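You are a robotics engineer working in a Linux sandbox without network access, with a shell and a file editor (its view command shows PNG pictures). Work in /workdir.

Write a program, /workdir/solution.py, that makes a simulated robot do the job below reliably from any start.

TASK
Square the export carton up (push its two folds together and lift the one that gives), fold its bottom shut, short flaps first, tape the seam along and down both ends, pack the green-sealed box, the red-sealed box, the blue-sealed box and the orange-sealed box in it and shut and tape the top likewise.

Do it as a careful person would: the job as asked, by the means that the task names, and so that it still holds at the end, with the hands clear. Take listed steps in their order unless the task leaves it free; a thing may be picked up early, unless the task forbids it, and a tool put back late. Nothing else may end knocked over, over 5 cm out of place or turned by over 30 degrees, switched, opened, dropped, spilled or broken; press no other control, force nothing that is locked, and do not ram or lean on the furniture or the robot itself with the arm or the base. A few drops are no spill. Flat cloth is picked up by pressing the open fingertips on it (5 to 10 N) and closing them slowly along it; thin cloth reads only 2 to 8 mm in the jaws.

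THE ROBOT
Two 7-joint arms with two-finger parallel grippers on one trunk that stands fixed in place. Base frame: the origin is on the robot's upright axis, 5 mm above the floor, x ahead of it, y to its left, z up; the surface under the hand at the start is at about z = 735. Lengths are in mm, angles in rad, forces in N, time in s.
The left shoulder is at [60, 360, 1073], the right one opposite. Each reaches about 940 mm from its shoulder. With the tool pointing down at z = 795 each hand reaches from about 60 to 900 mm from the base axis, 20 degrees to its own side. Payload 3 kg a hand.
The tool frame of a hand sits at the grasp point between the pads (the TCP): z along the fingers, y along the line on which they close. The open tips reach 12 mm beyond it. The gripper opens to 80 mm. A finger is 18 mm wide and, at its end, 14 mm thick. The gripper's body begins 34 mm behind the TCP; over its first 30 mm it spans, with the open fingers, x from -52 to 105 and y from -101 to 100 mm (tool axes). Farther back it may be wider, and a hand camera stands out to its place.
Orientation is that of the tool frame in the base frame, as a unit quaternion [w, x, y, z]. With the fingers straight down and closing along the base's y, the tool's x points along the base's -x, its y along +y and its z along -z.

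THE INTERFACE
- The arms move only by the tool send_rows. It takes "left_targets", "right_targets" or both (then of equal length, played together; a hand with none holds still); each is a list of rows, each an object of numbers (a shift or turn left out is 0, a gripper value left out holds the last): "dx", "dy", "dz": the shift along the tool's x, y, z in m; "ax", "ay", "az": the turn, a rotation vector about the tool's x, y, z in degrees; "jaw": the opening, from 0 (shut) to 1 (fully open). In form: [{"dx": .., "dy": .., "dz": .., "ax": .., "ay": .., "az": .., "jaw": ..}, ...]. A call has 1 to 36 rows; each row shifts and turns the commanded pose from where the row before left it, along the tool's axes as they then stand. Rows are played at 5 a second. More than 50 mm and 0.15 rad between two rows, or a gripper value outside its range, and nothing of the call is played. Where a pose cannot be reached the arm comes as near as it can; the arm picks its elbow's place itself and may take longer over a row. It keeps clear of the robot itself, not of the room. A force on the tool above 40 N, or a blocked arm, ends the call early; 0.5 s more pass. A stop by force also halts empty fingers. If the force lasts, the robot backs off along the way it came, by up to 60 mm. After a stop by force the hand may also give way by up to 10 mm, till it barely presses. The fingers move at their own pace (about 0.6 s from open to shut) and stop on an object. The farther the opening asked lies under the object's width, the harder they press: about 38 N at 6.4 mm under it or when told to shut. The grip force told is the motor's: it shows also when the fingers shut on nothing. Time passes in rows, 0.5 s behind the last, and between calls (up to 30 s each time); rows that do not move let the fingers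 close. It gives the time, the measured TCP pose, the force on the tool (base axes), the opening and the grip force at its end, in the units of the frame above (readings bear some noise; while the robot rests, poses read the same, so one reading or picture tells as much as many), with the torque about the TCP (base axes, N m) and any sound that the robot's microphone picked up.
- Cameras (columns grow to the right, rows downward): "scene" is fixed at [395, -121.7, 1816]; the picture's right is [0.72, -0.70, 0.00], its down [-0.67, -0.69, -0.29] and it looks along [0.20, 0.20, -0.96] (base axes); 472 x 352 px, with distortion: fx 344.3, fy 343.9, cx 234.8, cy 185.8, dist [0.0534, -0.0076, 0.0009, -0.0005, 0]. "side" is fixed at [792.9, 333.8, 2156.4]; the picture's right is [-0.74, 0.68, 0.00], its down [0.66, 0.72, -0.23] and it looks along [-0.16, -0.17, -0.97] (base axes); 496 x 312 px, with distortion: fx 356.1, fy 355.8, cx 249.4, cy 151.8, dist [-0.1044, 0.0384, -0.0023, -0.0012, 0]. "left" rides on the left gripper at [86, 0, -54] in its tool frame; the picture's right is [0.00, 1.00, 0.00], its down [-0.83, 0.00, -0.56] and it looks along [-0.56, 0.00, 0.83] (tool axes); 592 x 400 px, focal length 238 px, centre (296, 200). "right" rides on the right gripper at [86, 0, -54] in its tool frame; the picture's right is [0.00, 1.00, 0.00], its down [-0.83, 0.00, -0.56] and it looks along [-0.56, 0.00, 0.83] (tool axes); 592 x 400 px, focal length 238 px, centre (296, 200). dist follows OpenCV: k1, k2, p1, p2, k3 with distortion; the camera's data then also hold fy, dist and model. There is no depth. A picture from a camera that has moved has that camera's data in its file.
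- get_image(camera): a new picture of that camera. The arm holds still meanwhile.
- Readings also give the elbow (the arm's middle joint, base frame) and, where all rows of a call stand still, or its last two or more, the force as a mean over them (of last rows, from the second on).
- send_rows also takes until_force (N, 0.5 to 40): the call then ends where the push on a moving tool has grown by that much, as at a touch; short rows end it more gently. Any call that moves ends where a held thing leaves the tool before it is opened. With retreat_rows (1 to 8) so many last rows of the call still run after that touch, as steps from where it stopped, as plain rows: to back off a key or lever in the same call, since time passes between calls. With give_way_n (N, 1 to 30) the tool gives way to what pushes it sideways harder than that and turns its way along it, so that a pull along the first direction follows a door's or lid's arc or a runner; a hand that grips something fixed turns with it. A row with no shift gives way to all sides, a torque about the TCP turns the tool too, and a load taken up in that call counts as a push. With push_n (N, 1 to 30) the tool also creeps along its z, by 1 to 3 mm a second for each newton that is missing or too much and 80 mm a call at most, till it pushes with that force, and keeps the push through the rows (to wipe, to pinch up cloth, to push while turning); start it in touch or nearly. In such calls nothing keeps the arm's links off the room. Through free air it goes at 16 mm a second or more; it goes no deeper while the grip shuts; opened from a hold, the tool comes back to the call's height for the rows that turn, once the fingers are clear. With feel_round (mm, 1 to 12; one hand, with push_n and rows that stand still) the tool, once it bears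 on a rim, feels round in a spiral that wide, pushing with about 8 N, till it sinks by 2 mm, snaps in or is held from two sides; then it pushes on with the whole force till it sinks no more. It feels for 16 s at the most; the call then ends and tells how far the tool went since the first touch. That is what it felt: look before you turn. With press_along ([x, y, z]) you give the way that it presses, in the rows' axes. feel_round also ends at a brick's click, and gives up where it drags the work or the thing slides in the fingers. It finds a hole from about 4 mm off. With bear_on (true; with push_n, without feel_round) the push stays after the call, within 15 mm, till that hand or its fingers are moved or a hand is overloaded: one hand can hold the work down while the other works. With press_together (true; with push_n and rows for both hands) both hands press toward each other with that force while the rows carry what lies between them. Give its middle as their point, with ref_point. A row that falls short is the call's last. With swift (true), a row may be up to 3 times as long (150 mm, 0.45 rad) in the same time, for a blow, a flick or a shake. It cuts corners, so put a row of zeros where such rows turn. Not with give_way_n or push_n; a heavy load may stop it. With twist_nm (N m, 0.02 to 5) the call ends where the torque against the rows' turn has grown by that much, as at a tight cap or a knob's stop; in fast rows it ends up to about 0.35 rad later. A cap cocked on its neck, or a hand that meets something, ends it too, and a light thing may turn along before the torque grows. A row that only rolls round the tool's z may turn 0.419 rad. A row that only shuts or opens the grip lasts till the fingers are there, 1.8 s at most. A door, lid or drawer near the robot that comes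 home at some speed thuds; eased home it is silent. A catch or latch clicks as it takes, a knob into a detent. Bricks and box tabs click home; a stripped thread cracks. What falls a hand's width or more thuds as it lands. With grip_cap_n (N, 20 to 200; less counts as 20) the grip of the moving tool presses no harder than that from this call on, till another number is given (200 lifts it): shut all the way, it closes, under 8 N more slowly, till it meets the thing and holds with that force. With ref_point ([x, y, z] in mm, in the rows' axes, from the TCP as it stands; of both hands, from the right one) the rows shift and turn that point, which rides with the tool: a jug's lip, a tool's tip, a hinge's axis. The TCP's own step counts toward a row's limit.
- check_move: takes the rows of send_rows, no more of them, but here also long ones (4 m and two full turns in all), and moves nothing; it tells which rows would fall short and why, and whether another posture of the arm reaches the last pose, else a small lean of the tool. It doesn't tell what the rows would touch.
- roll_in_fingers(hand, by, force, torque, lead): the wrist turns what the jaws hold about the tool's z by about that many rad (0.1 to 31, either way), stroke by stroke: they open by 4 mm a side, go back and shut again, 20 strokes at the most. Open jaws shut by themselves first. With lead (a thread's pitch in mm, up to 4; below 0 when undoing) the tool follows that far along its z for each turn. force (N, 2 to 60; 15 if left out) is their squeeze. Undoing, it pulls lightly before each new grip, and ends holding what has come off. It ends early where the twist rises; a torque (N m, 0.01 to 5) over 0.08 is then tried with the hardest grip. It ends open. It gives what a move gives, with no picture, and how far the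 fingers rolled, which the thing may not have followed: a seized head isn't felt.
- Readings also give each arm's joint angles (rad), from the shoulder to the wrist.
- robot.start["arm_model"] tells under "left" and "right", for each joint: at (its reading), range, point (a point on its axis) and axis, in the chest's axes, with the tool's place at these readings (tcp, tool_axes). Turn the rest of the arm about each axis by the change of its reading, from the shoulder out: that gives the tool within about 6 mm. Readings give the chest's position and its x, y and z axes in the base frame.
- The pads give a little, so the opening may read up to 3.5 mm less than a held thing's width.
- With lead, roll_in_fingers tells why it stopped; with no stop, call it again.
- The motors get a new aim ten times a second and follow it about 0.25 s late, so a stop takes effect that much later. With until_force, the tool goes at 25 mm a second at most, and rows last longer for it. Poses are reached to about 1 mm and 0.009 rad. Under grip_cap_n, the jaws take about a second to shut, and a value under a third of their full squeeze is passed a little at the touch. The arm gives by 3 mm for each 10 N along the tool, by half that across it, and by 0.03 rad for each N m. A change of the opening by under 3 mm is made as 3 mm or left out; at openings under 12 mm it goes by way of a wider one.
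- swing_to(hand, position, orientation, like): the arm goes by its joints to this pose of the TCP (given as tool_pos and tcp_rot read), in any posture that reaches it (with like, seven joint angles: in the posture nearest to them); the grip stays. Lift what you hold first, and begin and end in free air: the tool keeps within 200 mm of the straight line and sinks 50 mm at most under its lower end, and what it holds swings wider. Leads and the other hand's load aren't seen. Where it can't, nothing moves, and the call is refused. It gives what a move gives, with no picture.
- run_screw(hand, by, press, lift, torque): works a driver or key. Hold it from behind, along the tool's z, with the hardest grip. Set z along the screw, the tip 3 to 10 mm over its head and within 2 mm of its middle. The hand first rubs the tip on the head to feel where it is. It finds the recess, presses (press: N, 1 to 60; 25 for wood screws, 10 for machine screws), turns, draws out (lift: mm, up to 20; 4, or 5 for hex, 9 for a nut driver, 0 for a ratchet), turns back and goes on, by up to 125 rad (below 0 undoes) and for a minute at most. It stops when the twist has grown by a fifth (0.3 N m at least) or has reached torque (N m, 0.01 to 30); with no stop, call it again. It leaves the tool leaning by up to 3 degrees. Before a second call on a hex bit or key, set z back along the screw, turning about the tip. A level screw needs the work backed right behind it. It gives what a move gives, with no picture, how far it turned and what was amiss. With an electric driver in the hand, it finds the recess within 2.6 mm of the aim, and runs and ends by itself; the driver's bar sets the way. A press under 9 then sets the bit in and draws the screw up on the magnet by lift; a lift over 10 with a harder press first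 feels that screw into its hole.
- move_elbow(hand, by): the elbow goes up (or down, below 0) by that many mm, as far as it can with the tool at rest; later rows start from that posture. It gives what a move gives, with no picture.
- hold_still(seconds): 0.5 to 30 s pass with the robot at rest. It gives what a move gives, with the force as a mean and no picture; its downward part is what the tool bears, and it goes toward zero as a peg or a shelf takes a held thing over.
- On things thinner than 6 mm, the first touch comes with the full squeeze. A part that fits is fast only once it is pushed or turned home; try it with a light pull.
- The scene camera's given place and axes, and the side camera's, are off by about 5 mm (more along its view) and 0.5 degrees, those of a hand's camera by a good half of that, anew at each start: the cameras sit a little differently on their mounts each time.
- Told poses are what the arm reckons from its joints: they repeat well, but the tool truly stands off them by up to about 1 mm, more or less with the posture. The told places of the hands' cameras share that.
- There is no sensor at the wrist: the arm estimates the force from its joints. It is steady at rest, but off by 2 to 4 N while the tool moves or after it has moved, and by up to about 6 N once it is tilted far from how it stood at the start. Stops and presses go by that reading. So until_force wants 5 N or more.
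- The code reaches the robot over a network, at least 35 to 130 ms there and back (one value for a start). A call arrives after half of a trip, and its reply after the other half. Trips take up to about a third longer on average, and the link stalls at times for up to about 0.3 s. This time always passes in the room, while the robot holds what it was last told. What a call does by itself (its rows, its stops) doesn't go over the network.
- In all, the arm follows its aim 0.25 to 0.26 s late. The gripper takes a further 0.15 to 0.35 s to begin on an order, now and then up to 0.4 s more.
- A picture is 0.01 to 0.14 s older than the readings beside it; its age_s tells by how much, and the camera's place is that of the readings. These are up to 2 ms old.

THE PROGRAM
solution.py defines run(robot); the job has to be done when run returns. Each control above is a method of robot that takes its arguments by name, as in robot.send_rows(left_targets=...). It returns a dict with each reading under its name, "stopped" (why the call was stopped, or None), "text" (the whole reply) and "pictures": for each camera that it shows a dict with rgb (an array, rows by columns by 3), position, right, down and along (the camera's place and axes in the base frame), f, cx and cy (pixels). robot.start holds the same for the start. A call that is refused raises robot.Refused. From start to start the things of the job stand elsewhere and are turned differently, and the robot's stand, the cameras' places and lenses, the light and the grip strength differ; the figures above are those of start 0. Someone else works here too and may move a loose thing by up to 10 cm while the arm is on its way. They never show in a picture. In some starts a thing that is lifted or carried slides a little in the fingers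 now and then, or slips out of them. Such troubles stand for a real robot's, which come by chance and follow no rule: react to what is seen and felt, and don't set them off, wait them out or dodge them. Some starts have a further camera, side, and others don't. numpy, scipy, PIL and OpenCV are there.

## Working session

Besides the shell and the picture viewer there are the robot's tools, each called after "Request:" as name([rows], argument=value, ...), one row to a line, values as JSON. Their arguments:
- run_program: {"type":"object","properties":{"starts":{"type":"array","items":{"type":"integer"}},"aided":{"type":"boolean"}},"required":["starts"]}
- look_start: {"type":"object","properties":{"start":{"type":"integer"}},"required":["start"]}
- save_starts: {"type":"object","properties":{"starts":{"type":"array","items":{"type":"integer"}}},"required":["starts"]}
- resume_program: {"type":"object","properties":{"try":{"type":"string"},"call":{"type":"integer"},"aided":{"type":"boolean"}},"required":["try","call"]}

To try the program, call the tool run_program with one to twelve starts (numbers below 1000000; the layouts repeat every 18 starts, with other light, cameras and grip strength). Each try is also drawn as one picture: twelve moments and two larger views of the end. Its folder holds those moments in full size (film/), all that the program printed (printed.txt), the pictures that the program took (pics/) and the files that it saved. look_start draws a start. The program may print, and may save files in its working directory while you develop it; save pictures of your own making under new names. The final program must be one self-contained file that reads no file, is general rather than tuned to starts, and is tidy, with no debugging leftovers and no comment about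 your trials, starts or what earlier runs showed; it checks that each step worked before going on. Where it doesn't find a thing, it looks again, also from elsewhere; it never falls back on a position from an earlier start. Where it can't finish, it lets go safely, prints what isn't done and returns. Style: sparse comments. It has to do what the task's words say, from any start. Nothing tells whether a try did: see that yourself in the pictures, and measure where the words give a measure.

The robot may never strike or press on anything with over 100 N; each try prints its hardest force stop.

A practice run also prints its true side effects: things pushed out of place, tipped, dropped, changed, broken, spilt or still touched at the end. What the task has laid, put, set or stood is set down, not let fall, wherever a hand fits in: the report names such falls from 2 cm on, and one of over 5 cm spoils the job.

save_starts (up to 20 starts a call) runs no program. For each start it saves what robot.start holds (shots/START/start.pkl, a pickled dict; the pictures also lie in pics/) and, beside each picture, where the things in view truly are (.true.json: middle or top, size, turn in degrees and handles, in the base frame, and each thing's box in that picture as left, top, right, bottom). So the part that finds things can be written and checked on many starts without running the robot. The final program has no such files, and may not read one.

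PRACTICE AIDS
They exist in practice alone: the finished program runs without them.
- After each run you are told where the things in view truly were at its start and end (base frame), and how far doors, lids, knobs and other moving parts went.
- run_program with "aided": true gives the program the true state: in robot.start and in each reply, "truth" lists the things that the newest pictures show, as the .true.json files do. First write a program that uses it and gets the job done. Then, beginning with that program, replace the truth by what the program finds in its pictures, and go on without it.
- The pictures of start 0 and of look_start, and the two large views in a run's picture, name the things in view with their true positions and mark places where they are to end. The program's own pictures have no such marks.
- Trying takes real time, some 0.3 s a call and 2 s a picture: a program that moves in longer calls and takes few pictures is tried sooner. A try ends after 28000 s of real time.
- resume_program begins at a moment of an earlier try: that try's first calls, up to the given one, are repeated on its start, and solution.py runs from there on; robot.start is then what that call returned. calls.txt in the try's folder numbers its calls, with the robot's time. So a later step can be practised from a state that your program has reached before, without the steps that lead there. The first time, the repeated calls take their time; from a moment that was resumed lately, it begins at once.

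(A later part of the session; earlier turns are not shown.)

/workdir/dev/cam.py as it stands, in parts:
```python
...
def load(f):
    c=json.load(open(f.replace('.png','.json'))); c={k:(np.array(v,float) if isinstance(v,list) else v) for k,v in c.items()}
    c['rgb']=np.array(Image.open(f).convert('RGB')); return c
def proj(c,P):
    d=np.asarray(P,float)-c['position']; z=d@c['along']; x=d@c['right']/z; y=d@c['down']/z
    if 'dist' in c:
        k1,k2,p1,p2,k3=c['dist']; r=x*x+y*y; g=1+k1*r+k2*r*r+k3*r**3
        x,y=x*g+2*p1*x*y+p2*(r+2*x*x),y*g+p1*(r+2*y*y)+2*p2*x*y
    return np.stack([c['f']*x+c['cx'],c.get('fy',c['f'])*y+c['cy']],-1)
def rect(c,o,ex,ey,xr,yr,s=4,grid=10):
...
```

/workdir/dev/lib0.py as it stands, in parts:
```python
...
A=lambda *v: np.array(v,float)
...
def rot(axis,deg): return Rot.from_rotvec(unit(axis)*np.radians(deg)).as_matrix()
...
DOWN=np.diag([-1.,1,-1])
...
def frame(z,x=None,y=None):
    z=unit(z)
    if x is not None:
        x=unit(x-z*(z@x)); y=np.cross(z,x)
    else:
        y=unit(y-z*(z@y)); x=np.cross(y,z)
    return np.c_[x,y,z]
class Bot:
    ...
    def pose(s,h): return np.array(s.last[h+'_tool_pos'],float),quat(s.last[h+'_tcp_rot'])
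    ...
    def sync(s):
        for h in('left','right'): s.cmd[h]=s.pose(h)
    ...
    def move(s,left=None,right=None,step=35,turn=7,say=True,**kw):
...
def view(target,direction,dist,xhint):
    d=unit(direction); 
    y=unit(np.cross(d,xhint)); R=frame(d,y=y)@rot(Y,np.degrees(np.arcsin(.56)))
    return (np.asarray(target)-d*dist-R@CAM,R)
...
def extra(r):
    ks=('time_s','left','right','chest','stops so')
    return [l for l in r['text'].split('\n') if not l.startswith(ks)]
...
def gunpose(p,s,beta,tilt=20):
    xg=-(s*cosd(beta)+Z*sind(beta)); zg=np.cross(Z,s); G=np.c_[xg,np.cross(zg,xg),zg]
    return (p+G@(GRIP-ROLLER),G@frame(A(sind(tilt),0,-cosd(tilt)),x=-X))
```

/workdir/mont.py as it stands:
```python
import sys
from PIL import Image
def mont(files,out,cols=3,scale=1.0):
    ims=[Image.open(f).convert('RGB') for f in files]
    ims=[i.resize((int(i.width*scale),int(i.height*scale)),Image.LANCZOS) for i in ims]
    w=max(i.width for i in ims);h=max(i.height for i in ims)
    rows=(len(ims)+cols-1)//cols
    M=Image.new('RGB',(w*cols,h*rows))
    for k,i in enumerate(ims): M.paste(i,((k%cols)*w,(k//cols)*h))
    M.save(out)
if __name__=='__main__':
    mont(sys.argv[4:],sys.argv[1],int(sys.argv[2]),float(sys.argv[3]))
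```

View /workdir/v/a.png

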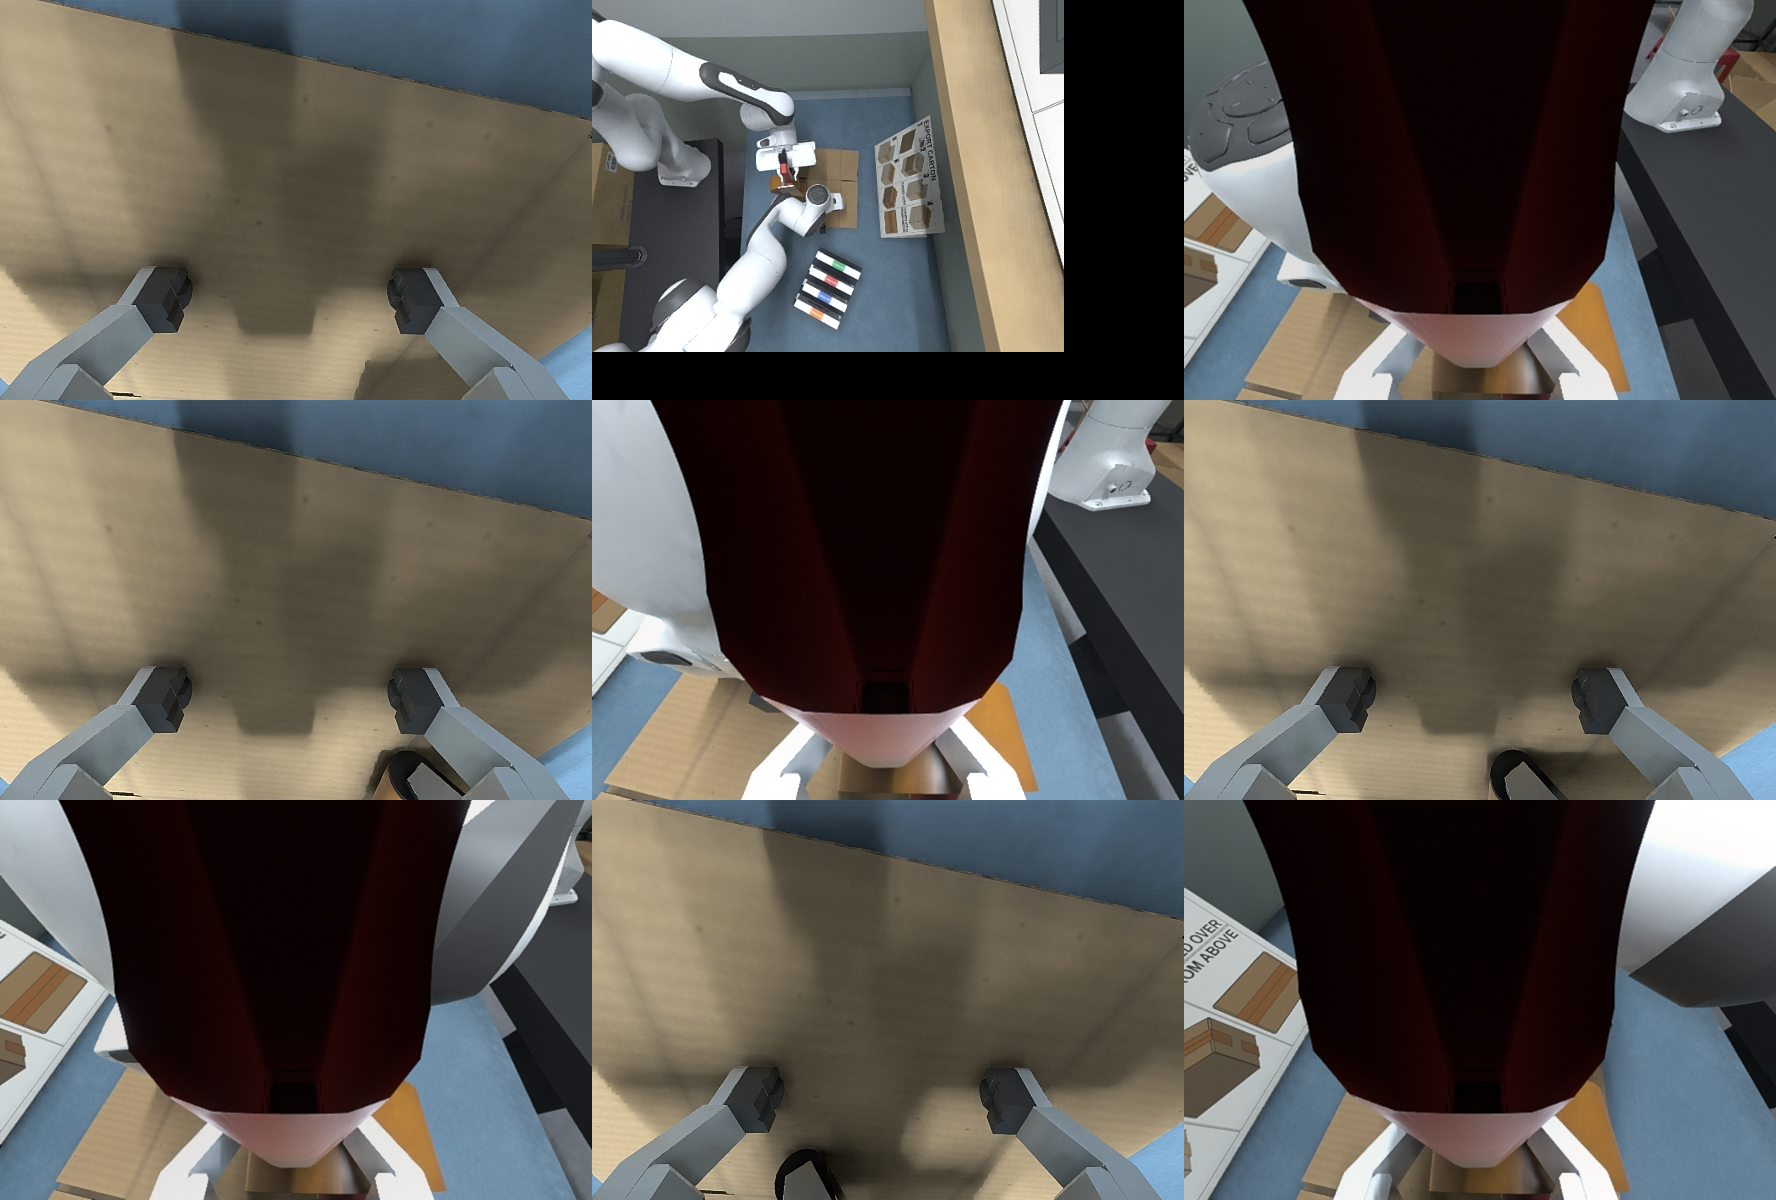

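```bash
cd /workdir; cat >> dev/lib0.py <<'E'
import builtins
def print(*a):
    with open('log.txt','a') as f: builtins.print(*a,file=f)
E
cat dev/lib0.py > solution.py; cat >> solution.py <<'E'
def run(robot):
    b=Bot(robot); z0=739.3; s=X; RR=frame(-Z,x=-Y)
    def look():
        b.move(right=[(A(600,70,z0+60),RR),view(A(590,170,z0+30),A(0,1,-.55),190,-Y)],say=False); r=robot.get_image(camera='right')
        print([t for t in r['truth'] if 'tape' in t['name']])
        b.move(right=[(A(600,70,z0+60),RR),(A(600,70,z0+28),RR)],say=False); b.move(right=(A(600,70,z0+13),RR),step=4)
    b.move(right=[(A(600,70,z0+35),RR)],say=False); b.sync(); b.move(right=(A(600,70,z0+13),RR),step=4)
    b.move(left=gunpose(A(540,170,z0+40),s,90),step=10)
    b.move(left=gunpose(A(540,170,z0+15),s,90),step=3); print(extra(b.last))
    for k in range(3):
        b.move(left=(b.cmd['left'][0]+20*s,None),step=5); print(extra(b.last))
    look()
    b.move(left=[gunpose(A(600,170,z0+15),s,q) for q in range(85,44,-5)],step=10); print(extra(b.last))
    for k in range(3):
        b.move(left=(b.cmd['left'][0]+15*s,None),step=5); print(extra(b.last))
    look()
E
cat runs/009_start5/calls.txt | sed -n 8,14p
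```

```text
8 19.5 s send_rows
9 20.9 s send_rows
10 22.5 s send_rows
11 22.6 s get_image
12 22.7 s get_image
13 22.8 s get_image
14 24.2 s send_rows
```

Request:
resume_program(try="009_start5", call=9, aided=true)

```text
start 5: the program ran to its end; ended at 50 s after 19 calls; force stops 0; side effects: ship back is still touched; ship gun is still touched; picture: runs/010_start5/film.png
truly, at the start (base frame, mm): green-sealed box middle [642.0, -141.0, 806.0], turned 147.0 degrees; export carton inside top [571.0, 281.0, 817.0], turned -101.0 degrees; red-sealed box middle [608.0, -188.0, 806.0], turned 147.0 degrees; blue-sealed box middle [578.0, -238.0, 806.0], turned 147.0 degrees; orange-sealed box middle [545.0, -285.0, 806.0], turned 147.0 degrees; export carton left wall middle [645.0, 298.0, 747.0], turned to 2.0 degrees (shut 90.0, open 0.0); export carton left bottom flap middle [537.0, 318.0, 747.0], turned to 0.0 degrees (shut 90.0, open 0.0); ribbed foam stand middle [594.0, -214.0, 756.0], turned 147.0 degrees; export carton front bottom flap middle [528.0, 289.0, 741.0], turned to 0.0 degrees (shut 90.0, open 0.0); export carton back wall middle [612.0, 121.0, 750.0], turned to 178.0 degrees (shut 90.0, open 0.0); export carton left top flap middle [753.0, 278.0, 747.0], turned to 0.0 degrees (shut 90.0, open 0.0); export carton back bottom flap middle [500.0, 142.0, 750.0], turned to 0.0 degrees (shut 90.0, open 0.0); export carton front top flap middle [752.0, 248.0, 741.0], turned to 0.0 degrees (shut 90.0, open 0.0); export carton right wall middle [607.0, 92.0, 743.0], turned to 2.0 degrees (shut 90.0, open 0.0); export carton right bottom flap middle [499.0, 112.0, 743.0], turned to -0.0 degrees (shut 90.0, open 0.0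); export carton back top flap middle [724.0, 101.0, 750.0], turned to 0.0 degrees (shut 90.0, open 0.0)
truly, at the end (base frame, mm): green-sealed box middle [642.0, -141.0, 806.0], turned 147.0 degrees; export carton inside top [571.0, 279.0, 821.0], turned -100.0 degrees; red-sealed box middle [608.0, -188.0, 806.0], turned 147.0 degrees; blue-sealed box middle [578.0, -238.0, 806.0], turned 147.0 degrees; orange-sealed box middle [545.0, -285.0, 806.0], turned 147.0 degrees; export carton right wall middle [608.0, 92.0, 741.0], turned to 2.0 degrees (shut 90.0, open 0.0); export carton back wall middle [613.0, 121.0, 748.0], turned to 178.0 degrees (shut 90.0, open 0.0); red tape gun middle [709.0, 170.0, 897.0], turned 178.0 degrees; export carton right bottom flap middle [500.0, 112.0, 741.0], turned to 0.0 degrees (shut 90.0, open 0.0); export carton right top flap middle [716.0, 72.0, 741.0], turned to 0.0 degrees (shut 90.0, open 0.0); export carton back bottom flap middle [501.0, 142.0, 748.0], turned to 0.4 degrees (shut 90.0, open 0.0); export carton back top flap middle [725.0, 101.0, 748.0], turned to 0.0 degrees (shut 90.0, open 0.0); export carton front top flap middle [752.0, 249.0, 744.0], turned to 0.0 degrees (shut 90.0, open 0.0); export carton left top flap middle [754.0, 279.0, 752.0], turned to 0.0 degrees (shut 90.0, open 0.0); carton leaflet middle [959.0, 140.0, 872.0], turned -96.0 degrees; export carton left wall middle [645.0, 299.0, 752.0], turned to 2.0 degrees (shut 90.0, open 0.0)
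truly, parts that move: export carton left wall turns from 90 (shut) to 0 (open) degrees: 2 at the start, 2 to 2 on the way, 2 at the end; export carton left bottom flap turns from 90 (shut) to 0 (open) degrees: 0 at the start, 0 to 0 on the way, 0 at the end; export carton front bottom flap turns from 90 (shut) to 0 (open) degrees: 0 at the start, 0 to 0 on the way, 0 at the end; export carton back wall turns from 90 (shut) to 0 (open) degrees: 178 at the start, 178 to 178 on the way, 178 at the end; export carton left top flap turns from 90 (shut) to 0 (open) degrees: 0 at the start, 0 to 0 on the way, 0 at the end; export carton back bottom flap turns from 90 (shut) to 0 (open) degrees: 0 at the start, 0 to 0.4 on the way, 0.4 at the end; export carton front top flap turns from 90 (shut) to 0 (open) degrees: 0 at the start, 0 to 0 on the way, 0 at the end; export carton right wall turns from 90 (shut) to 0 (open) degrees: 2 at the start, 2 to 2 on the way, 2 at the end
```

```bash
cd /workdir; D=runs/010_start5; ls $D; cut -c1-250 $(find $D -name log.txt);  python3 mont.py v/a.png 2 1.5 $(ls $D/pics/*right.png | tail -2)
```

```text
calls.txt
film
film.png
log.txt
pics
printed.txt
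solution.py
t 23.5 r p[600.7  70.2 760.1] e[0.7 0.2 7.8] r[ 0.2 -0.3  0. ] F[-6.3 -5.3 17. ] w79.9 
t 25.1 l p[506.5 169.2 960.3] e[-0.5 -0.8 -0.5] r[-0.   0.   0.2] F[ 4.   1.4 -2.9] w21.8 
t 27.5 l p[507.6 168.9 943.3] e[ 0.6 -1.1  7.5] r[ 0.1 -1.3  0.2] F[ 1.8 -0.7 21.5] w21.8 
[]
t 28.9 l p[527.3 168.6 943.5] e[ 0.3 -1.4  7.7] r[ 0.1 -0.9  0.1] F[-0.4 -0.4 19. ] w21.8 
[]
t 30.3 l p[547.6 168.7 943.9] e[ 0.6 -1.3  8.1] r[ 0.3 -0.9  0.1] F[-0.5 -0.1 19.3] w21.8 
[]
t 31.7 l p[567.5 169.2 943.7] e[ 0.5 -0.8  7.9] r[ 0.2 -0.9  0.2] F[ 0.7  1.8 19.2] w21.8 
[]
[{'name': 'red tape gun', 'centre': [552.0, 170.0, 904.0], 'size': [307.0, 125.0, 58.0], 'yaw': 44.0, 'tilt': 89, 'foot_top_z': [749.0, 1059.0], 'handles': [[567.0, 168.0, 998.0]]}]
t 36.9 r p[600.2  70.  760. ] e[0.2 0.  7.7] r[ 0.2 -0.3  0.3] F[-7.8 -5.  17.3] w79.9 
t 41.1 l p[705.3 170.2 910.6] e[0.3 0.2 4.6] r[0.3 1.4 0.1] F[4.5 2.4 7.8] w21.8 
[]
t 42.3 l p[720.  169.7 909.7] e[-0.  -0.3  3.7] r[0.3 1.9 0.1] F[1.5 1.8 6.8] w21.8 
[]
t 43.5 l p[734.4 169.9 909.6] e[-0.6 -0.1  3.6] r[0.3 1.9 0.1] F[1.5 2.  4.3] w21.8 
[]
t 44.7 l p[749.3 169.8 909.9] e[-0.7 -0.2  3.9] r[0.4 1.9 0.1] F[3.  1.1 4.6] w22.2 
[]
[{'name': 'red tape gun', 'centre': [710.0, 170.0, 896.0], 'size': [307.0, 125.0, 58.0], 'yaw': 178.0, 'tilt': 89, 'foot_top_z': [746.0, 1046.0], 'handles': [[790.0, 168.0, 946.0]]}]
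t 49.9 r p[600.3  70.1 760.1] e[0.3 0.1 7.8] r[ 0.  -0.3  0.3] F[-6.5 -6.3 17.7] w79.9 
```

View /workdir/v/a.png

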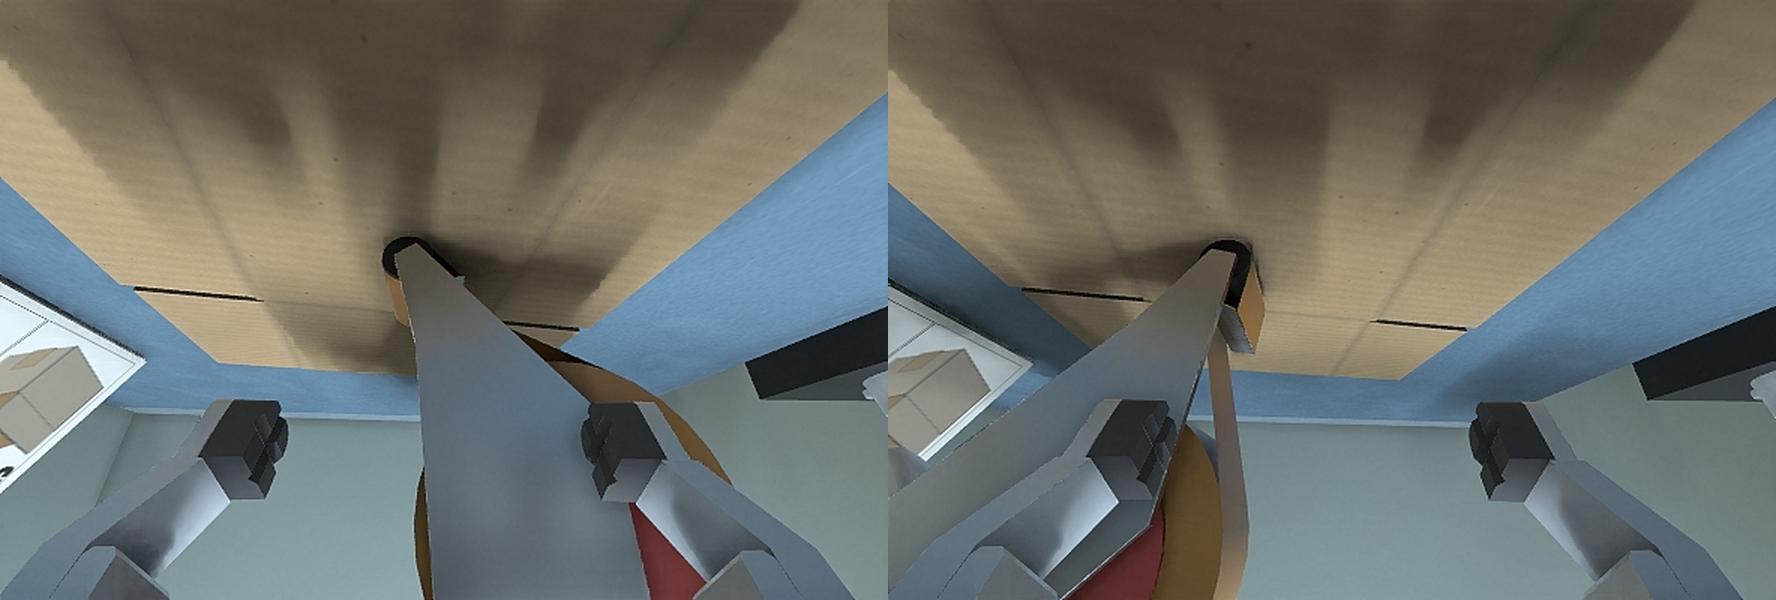

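```bash
cd /workdir; cat dev/lib0.py > solution.py; cat >> solution.py <<'E'
def run(robot):
    b=Bot(robot); z0=739.3; s=rot(Z,-10.6)@X; RR=frame(-Z,x=-Y); c=A(645,298,z0)
    def look():
        b.move(right=[(A(600,190,z0+60),RR),view(c+20*Z,A(0,1,-.8),190,-Y)],say=False); r=robot.get_image(camera='right')
        print([t for t in r['truth'] if 'tape' in t['name']])
        b.move(right=[(A(600,190,z0+60),RR),(A(600,190,z0+28),RR)],say=False); b.move(right=(A(600,190,z0+16),RR),step=4,say=False)
    b.move(left=gunpose(c+70*Z,s,90),step=20)
    b.move(right=[(A(600,190,z0+35),RR)],say=False); b.sync(); b.move(right=(A(600,190,z0+16),RR),step=4)
    b.move(left=gunpose(c+30*Z-20*s,s,90),step=10)
    b.move(left=gunpose(c+15*Z-20*s,s,90),step=3); print(extra(b.last))
    for k in range(5):
        b.move(left=(b.cmd['left'][0]+20*s,None),step=5); print(extra(b.last))
    look()
    for q in (110,120,130):
        b.move(left=[gunpose(c+17*Z+80*s,s,q-5),gunpose(c+17*Z+80*s,s,q)],step=10); print(extra(b.last))
    for k in range(2):
        b.move(left=(b.cmd['left'][0]+20*s,None),step=5); print(extra(b.last))
    b.move(left=(b.cmd['left'][0]+40*Z,None),step=5); print(extra(b.last))
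    look()
E
```

```text
(no output)
```

Request:
resume_program(try="009_start5", call=9, aided=true)

```text
start 5: the program ran to its end; ended at 55 s after 24 calls; force stops 0; side effects: ship back is still touched; ship back bottom is still touched; ship gun is still touched; picture: runs/011_start5/film.png
truly, at the start (base frame, mm): green-sealed box middle [642.0, -141.0, 806.0], turned 147.0 degrees; export carton inside top [571.0, 281.0, 817.0], turned -101.0 degrees; red-sealed box middle [608.0, -188.0, 806.0], turned 147.0 degrees; blue-sealed box middle [578.0, -238.0, 806.0], turned 147.0 degrees; orange-sealed box middle [545.0, -285.0, 806.0], turned 147.0 degrees; export carton left wall middle [645.0, 298.0, 747.0], turned to 2.0 degrees (shut 90.0, open 0.0); export carton left bottom flap middle [537.0, 318.0, 747.0], turned to 0.0 degrees (shut 90.0, open 0.0); ribbed foam stand middle [594.0, -214.0, 756.0], turned 147.0 degrees; export carton front bottom flap middle [528.0, 289.0, 741.0], turned to 0.0 degrees (shut 90.0, open 0.0); export carton back wall middle [612.0, 121.0, 750.0], turned to 178.0 degrees (shut 90.0, open 0.0); export carton left top flap middle [753.0, 278.0, 747.0], turned to 0.0 degrees (shut 90.0, open 0.0); export carton back bottom flap middle [500.0, 142.0, 750.0], turned to 0.0 degrees (shut 90.0, open 0.0); export carton front top flap middle [752.0, 248.0, 741.0], turned to 0.0 degrees (shut 90.0, open 0.0); export carton right wall middle [607.0, 92.0, 743.0], turned to 2.0 degrees (shut 90.0, open 0.0); export carton right bottom flap middle [499.0, 112.0, 743.0], turned to -0.0 degrees (shut 90.0, open 0.0); export carton back top flap middle [724.0, 101.0, 750.0], turned to 0.0 degrees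 (shut 90.0, open 0.0)
truly, at the end (base frame, mm): green-sealed box middle [642.0, -141.0, 806.0], turned 147.0 degrees; red-sealed box middle [608.0, -188.0, 806.0], turned 147.0 degrees; blue-sealed box middle [578.0, -238.0, 806.0], turned 147.0 degrees; orange-sealed box middle [545.0, -285.0, 806.0], turned 147.0 degrees; red tape gun middle [637.0, 305.0, 873.0], turned 1.0 degrees; export carton back wall middle [614.0, 123.0, 750.0], turned to 178.0 degrees (shut 90.0, open 0.0); export carton back bottom flap middle [502.0, 144.0, 750.0], turned to 0.0 degrees (shut 90.0, open 0.0); export carton left wall middle [647.0, 300.0, 747.0], turned to 2.0 degrees (shut 90.0, open 0.0); export carton front bottom flap middle [530.0, 292.0, 741.0], turned to 0.0 degrees (shut 90.0, open 0.0); export carton left bottom flap middle [539.0, 320.0, 747.0], turned to 0.0 degrees (shut 90.0, open 0.0); export carton back top flap middle [726.0, 102.0, 750.0], turned to 0.0 degrees (shut 90.0, open 0.0); export carton front top flap middle [754.0, 250.0, 741.0], turned to 0.0 degrees (shut 90.0, open 0.0); export carton left top flap middle [755.0, 280.0, 747.0], turned to 0.3 degrees (shut 90.0, open 0.0); carton leaflet middle [959.0, 140.0, 872.0], turned -96.0 degrees; ribbed foam stand middle [594.0, -214.0, 756.0], turned 147.0 degrees
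truly, parts that move: export carton left wall turns from 90 (shut) to 0 (open) degrees: 2 at the start, 2 to 2 on the way, 2 at the end; export carton left bottom flap turns from 90 (shut) to 0 (open) degrees: 0 at the start, 0 to 0 on the way, 0 at the end; export carton front bottom flap turns from 90 (shut) to 0 (open) degrees: 0 at the start, 0 to 0 on the way, 0 at the end; export carton back wall turns from 90 (shut) to 0 (open) degrees: 178 at the start, 178 to 178 on the way, 178 at the end; export carton left top flap turns from 90 (shut) to 0 (open) degrees: 0 at the start, 0 to 0.4 on the way, 0.3 at the end; export carton back bottom flap turns from 90 (shut) to 0 (open) degrees: 0 at the start, 0 to 0 on the way, 0 at the end; export carton front top flap turns from 90 (shut) to 0 (open) degrees: 0 at the start, 0 to 0 on the way, 0 at the end; export carton right wall turns from 90 (shut) to 0 (open) degrees: 2 at the start, 2 to 2 on the way, 2 at the end
```

```bash
cd /workdir; cat > last.sh <<'E'
D=$(ls -d /workdir/runs/* | sort -V | tail -1); echo $D
E
D=$(sh last.sh); cut -c1-250 $D/log.txt;  python3 mont.py v/a.png 2 1.5 $(ls $D/pics/*right.png | tail -2)
```

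```text
t 23.3 l p[612.  304.7 990.5] e[-0.6  0.6 -0.3] r[-0.2  0.   0.4] F[ 2.1  1.9 -5.7] w21.8 
t 26.1 r p[600.3 191.  763.4] e[0.3 1.  8.1] r[0.1 0.1 0.5] F[-4.9 -4.2 15. ] w79.9 
t 27.6 l p[593.5 308.1 950.9] e[0.6 0.4 0.1] r[ 0.3 -0.2  0. ] F[ 4.6 -0.6 -3.3] w21.8 
t 29.2 l p[593.7 308.7 941.6] e[0.8 1.  5.8] r[-0.2 -0.8 -0. ] F[ 1.1 -0.3 10.7] w21.8 
[]
t 30.7 l p[613.8 304.9 941.7] e[1.2 0.8 5.9] r[ 0.2 -1.   0.1] F[1.5 2.5 9.6] w21.8 
[]
t 32.1 l p[633.1 301.2 941.7] e[0.9 0.8 5.9] r[ 0.1 -0.8  0.2] F[0.7 4.4 9.7] w21.8 
[]
t 33.5 l p[653.  297.8 941.5] e[1.1 1.1 5.7] r[ 0.1 -0.9  0. ] F[ 1.1  2.7 10.6] w21.8 
[]
t 34.9 l p[672.5 293.9 941.4] e[1.  0.9 5.6] r[ 0.1 -0.8  0.1] F[0.3 2.5 9.1] w21.8 
[]
t 36.3 l p[692.5 290.2 941.6] e[1.3 0.8 5.8] r[-0.  -0.9  0.1] F[0.5 3.  8.7] w21.8 
[]
[{'name': 'red tape gun', 'centre': [682.0, 303.0, 902.0], 'size': [307.0, 125.0, 58.0], 'yaw': 73.0, 'tilt': 86, 'foot_top_z': [747.0, 1058.0], 'handles': [[697.0, 294.0, 996.0]]}]
t 43.0 l p[632.8 300.9 917.9] e[0.7 0.5 2.3] r[ 0.1 -1.1 -0.3] F[4.7 1.2 2.1] w21.8 
[]
t 44.4 l p[606.9 306.4 898.6] e[0.6 1.2 1.6] r[ 0.2 -1.2 -0.1] F[5.2 1.3 0.9] w21.8 
[]
t 45.8 l p[585.5 310.6 878.3] e[1.4 1.2 4.2] r[-0.2 -0.8  0.1] F[5.3 1.  8.5] w21.8 
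[]
t 47.2 l p[604.3 306.4 878.4] e[0.5 0.7 4.3] r[-0.2 -0.5 -0.2] F[ 1.   2.2 10.8] w21.8 
[]
t 48.6 l p[623.7 302.9 878.3] e[0.3 0.9 4.2] r[-0.3 -0.6 -0.2] F[1.  1.4 9. ] w21.8 
[]
t 50.9 l p[624.2 302.1 913.9] e[ 0.8  0.1 -0.2] r[ 0.3 -0.  -0. ] F[ 3.7  1.9 -5.1] w21.8 
[]
[{'name': 'red tape gun', 'centre': [641.0, 314.0, 877.0], 'size': [307.0, 125.0, 58.0], 'yaw': 3.0, 'tilt': 84, 'foot_top_z': [718.0, 1035.0], 'handles': [[592.0, 309.0, 958.0]]}]
```

View /workdir/v/a.png

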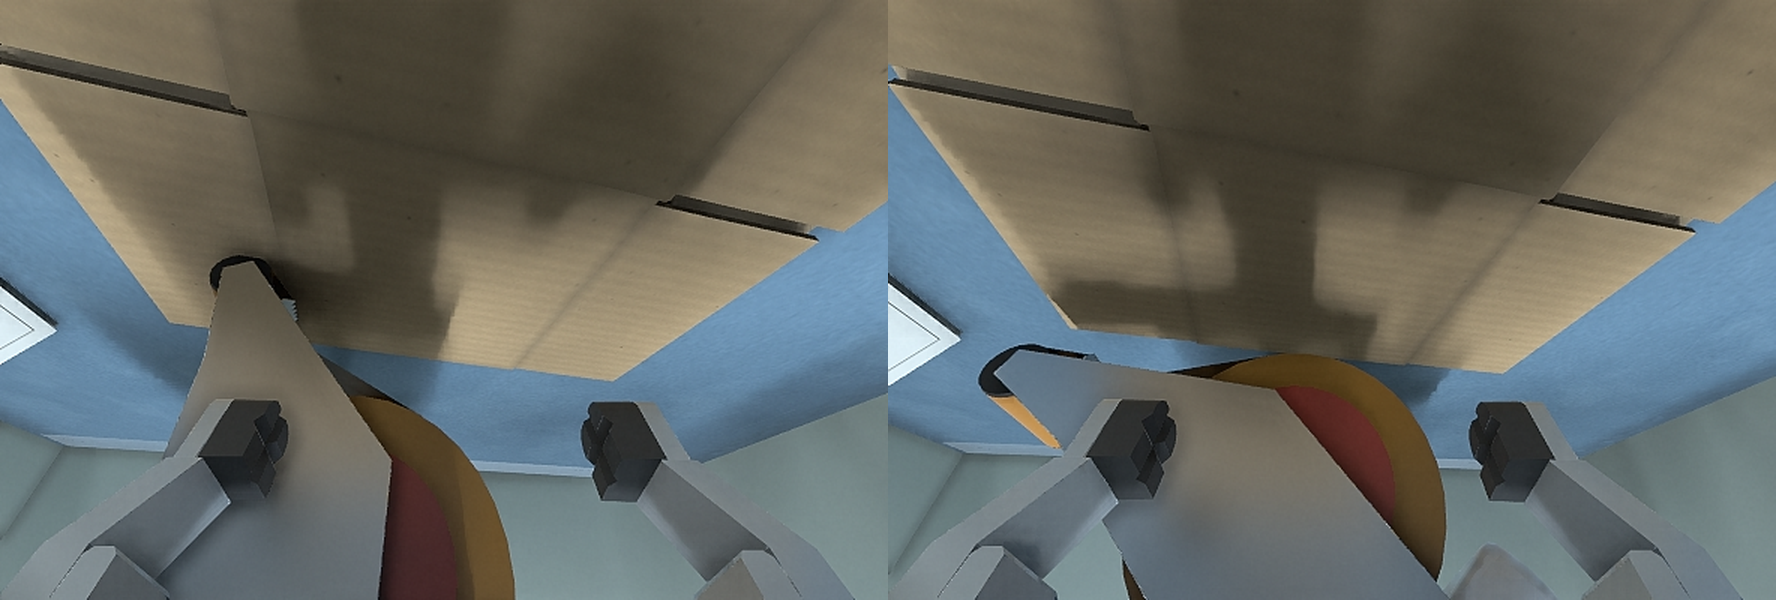

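```bash
cd /workdir; cat > dev/truth.py <<'E'
import json,glob,pickle
def truth(s):
    th={}
    for f in glob.glob(f'/workdir/shots/{s}/pics/*.true.json'):
        for t in json.load(open(f))['things']: th[t['name'].replace('export carton ','')]=t
    return th
def start(s): return pickle.load(open(f'/workdir/shots/{s}/start.pkl','rb'))
E
python3 -c "
import sys; sys.path.insert(0,'dev')
from cam import *; from truth import *
ims=[]
for s in range(18):
    z0=truth(s)['red-sealed box']['foot_top_z'][0]-4; d=start(s)
    ys=np.arange(950,-550,-3.2); xs=np.arange(1300,200,-3.2)
    P=np.stack([xs[:,None]+0*ys,ys+0*xs[:,None],z0+0*ys*xs[:,None]],-1)
    out=np.zeros(P.shape,np.uint8); best=np.zeros(P.shape[:2])-999
    for n,c in d['pictures'].items():
        m=(proj(c,P)-.5).astype(np.float32); h,w=c['rgb'].shape[:2]
        ok=((P-c['position'])@c['along']>50)&(m[...,0]>0)&(m[...,0]<w-1)&(m[...,1]>0)&(m[...,1]<(h-1 if n in('scene','side') else 370))
        im=cv2.remap(c['rgb'],m[...,0],m[...,1],1); f=im.astype(float)
        sc=np.where((f[...,2]-f[...,0])/(f.sum(-1)+30)>.09,100,0)+np.where((f[...,0]-f[...,2])/(f.sum(-1)+30)>.08,50,0)+{'left':4,'right':3,'scene':2,'side':1}[n]
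        k=ok&(sc>best); out[k]=im[k]; best[k]=sc[k]
    for x in range(300,1300,100):
        for y in range(-500,950,100): cv2.circle(out,(int((950-y)/3.2),int((1300-x)/3.2)),2 if x%500==0 and y%500==0 else 1,(255,255,0) if x%500==0 and y%500==0 else (0,200,0),-1)
    cv2.putText(out,str(s),(5,20),0,.7,(255,255,0),2); ims.append(out)
ims+=[ims[0]*0]*2
Image.fromarray(np.vstack([np.hstack(ims[i:i+4]) for i in range(0,20,4)])).save('v/b.png')
"
cat dev/lib0.py > solution.py; cat >> solution.py <<'E'
def run(robot):
    b=Bot(robot); p=A(520,150,980)
    b.move(left=(p,DOWN,80),right=view(p+80*Z,A(0,1,-.15),330,Z*-1))
    robot.get_image(camera='right'); print(b.pose('left'),b.last['left_joint angles'])
    for a in(90,-90):
        b.move(left=[(p,DOWN),(p,rot(Z,a)@DOWN,80 if a>0 else 0)]); robot.get_image(camera='right');print(b.pose('left'),b.last['left_joint angles'])
E
```

```text
(no output)
```

Request:
run_program(starts=[5], aided=true)

```text
start 5: the program ran to its end; ended at 13 s after 6 calls; force stops 0; side effects: none; picture: runs/012_start5/film.png
truly, at the start (base frame, mm): green-sealed box middle [642.0, -141.0, 806.0], turned 147.0 degrees; export carton inside top [571.0, 281.0, 817.0], turned -101.0 degrees; red-sealed box middle [608.0, -188.0, 806.0], turned 147.0 degrees; blue-sealed box middle [578.0, -238.0, 806.0], turned 147.0 degrees; orange-sealed box middle [545.0, -285.0, 806.0], turned 147.0 degrees; export carton left wall middle [645.0, 298.0, 747.0], turned to 2.0 degrees (shut 90.0, open 0.0); export carton left bottom flap middle [537.0, 318.0, 747.0], turned to 0.0 degrees (shut 90.0, open 0.0); ribbed foam stand middle [594.0, -214.0, 756.0], turned 147.0 degrees; export carton front bottom flap middle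 [528.0, 289.0, 741.0], turned to 0.0 degrees (shut 90.0, open 0.0); export carton back wall middle [612.0, 121.0, 750.0], turned to 178.0 degrees (shut 90.0, open 0.0); export carton left top flap middle [753.0, 278.0, 747.0], turned to 0.0 degrees (shut 90.0, open 0.0); export carton back bottom flap middle [500.0, 142.0, 750.0], turned to 0.0 degrees (shut 90.0, open 0.0); export carton front top flap middle [752.0, 248.0, 741.0], turned to 0.0 degrees (shut 90.0, open 0.0); export carton right wall middle [607.0, 92.0, 743.0], turned to 2.0 degrees (shut 90.0, open 0.0); export carton right bottom flap middle [499.0, 112.0, 743.0], turned to -0.0 degrees (shut 90.0, open 0.0); export carton back top flap middle [724.0, 101.0, 750.0], turned to 0.0 degrees (shut 90.0, open 0.0)
truly, at the end (base frame, mm): green-sealed box middle [642.0, -141.0, 806.0], turned 147.0 degrees; export carton inside top [571.0, 281.0, 817.0], turned -101.0 degrees; red-sealed box middle [608.0, -188.0, 806.0], turned 147.0 degrees; blue-sealed box middle [578.0, -238.0, 806.0], turned 147.0 degrees; orange-sealed box middle [545.0, -285.0, 806.0], turned 147.0 degrees; export carton back bottom flap middle [500.0, 142.0, 750.0], turned to 0.0 degrees (shut 90.0, open 0.0); export carton back wall middle [612.0, 121.0, 750.0], turned to 178.0 degrees (shut 90.0, open 0.0); export carton front bottom flap middle [528.0, 289.0, 741.0], turned to 0.0 degrees (shut 90.0, open 0.0); export carton left bottom flap middle [537.0, 318.0, 747.0], turned to 0.0 degrees (shut 90.0, open 0.0); export carton left wall middle [645.0, 298.0, 747.0], turned to 2.0 degrees (shut 90.0, open 0.0); export carton back top flap middle [724.0, 101.0, 750.0], turned to 0.0 degrees (shut 90.0, open 0.0); export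 carton front top flap middle [752.0, 248.0, 741.0], turned to 0.0 degrees (shut 90.0, open 0.0); export carton left top flap middle [753.0, 278.0, 747.0], turned to 0.0 degrees (shut 90.0, open 0.0); ribbed foam stand middle [594.0, -214.0, 756.0], turned 147.0 degrees
truly, parts that move: export carton left wall turns from 90 (shut) to 0 (open) degrees: 2 at the start, 2 to 2 on the way, 2 at the end; export carton left bottom flap turns from 90 (shut) to 0 (open) degrees: 0 at the start, 0 to 0 on the way, 0 at the end; export carton front bottom flap turns from 90 (shut) to 0 (open) degrees: 0 at the start, 0 to 0 on the way, 0 at the end; export carton back wall turns from 90 (shut) to 0 (open) degrees: 178 at the start, 178 to 178 on the way, 178 at the end; export carton left top flap turns from 90 (shut) to 0 (open) degrees: 0 at the start, 0 to 0 on the way, 0 at the end; export carton back bottom flap turns from 90 (shut) to 0 (open) degrees: 0 at the start, 0 to 0 on the way, 0 at the end; export carton front top flap turns from 90 (shut) to 0 (open) degrees: 0 at the start, 0 to 0 on the way, 0 at the end; export carton right wall turns from 90 (shut) to 0 (open) degrees: 2 at the start, 2 to 2 on the way, 2 at the end
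```

```bash
cd /workdir; D=$(sh last.sh); cut -c1-250 $D/log.txt | grep '^t'; python3 -c "
import sys,glob; sys.path.insert(0,'dev')
from cam import *
ims=[rect(load(f),(520,150,980),(-1,0,0),(0,0,1),(-130,170),(-30,260),2.2) for f in sorted(glob.glob('$D/pics/*right.png'))[1:]]
Image.fromarray(np.hstack(ims)).save('v/a.png')"
```

```text
t 3.6 l p[519.8 150.3 980.1] e[-0.2  0.3  0.1] r[0. 0. 0.] F[1.4 0.7 1.3] w79.9 | r p[ 520.3  -78.4 1136.1] e[ 0.3 -0.   0.4] r[ 0.   0.  -0.3] F[-2.2 -0.4 -2.5] w79.9 
t 7.1 l p[520.  150.4 980. ] e[0.  0.4 0. ] r[-0.2  0.   0.1] F[ 0.4  0.  -0.6] w79.9 
t 13.0 l p[520.3 150.5 979.9] e[ 0.3  0.5 -0.1] r[-0.1  0.1 -0.2] F[1.1 1.1 0.2] w0.0 
```

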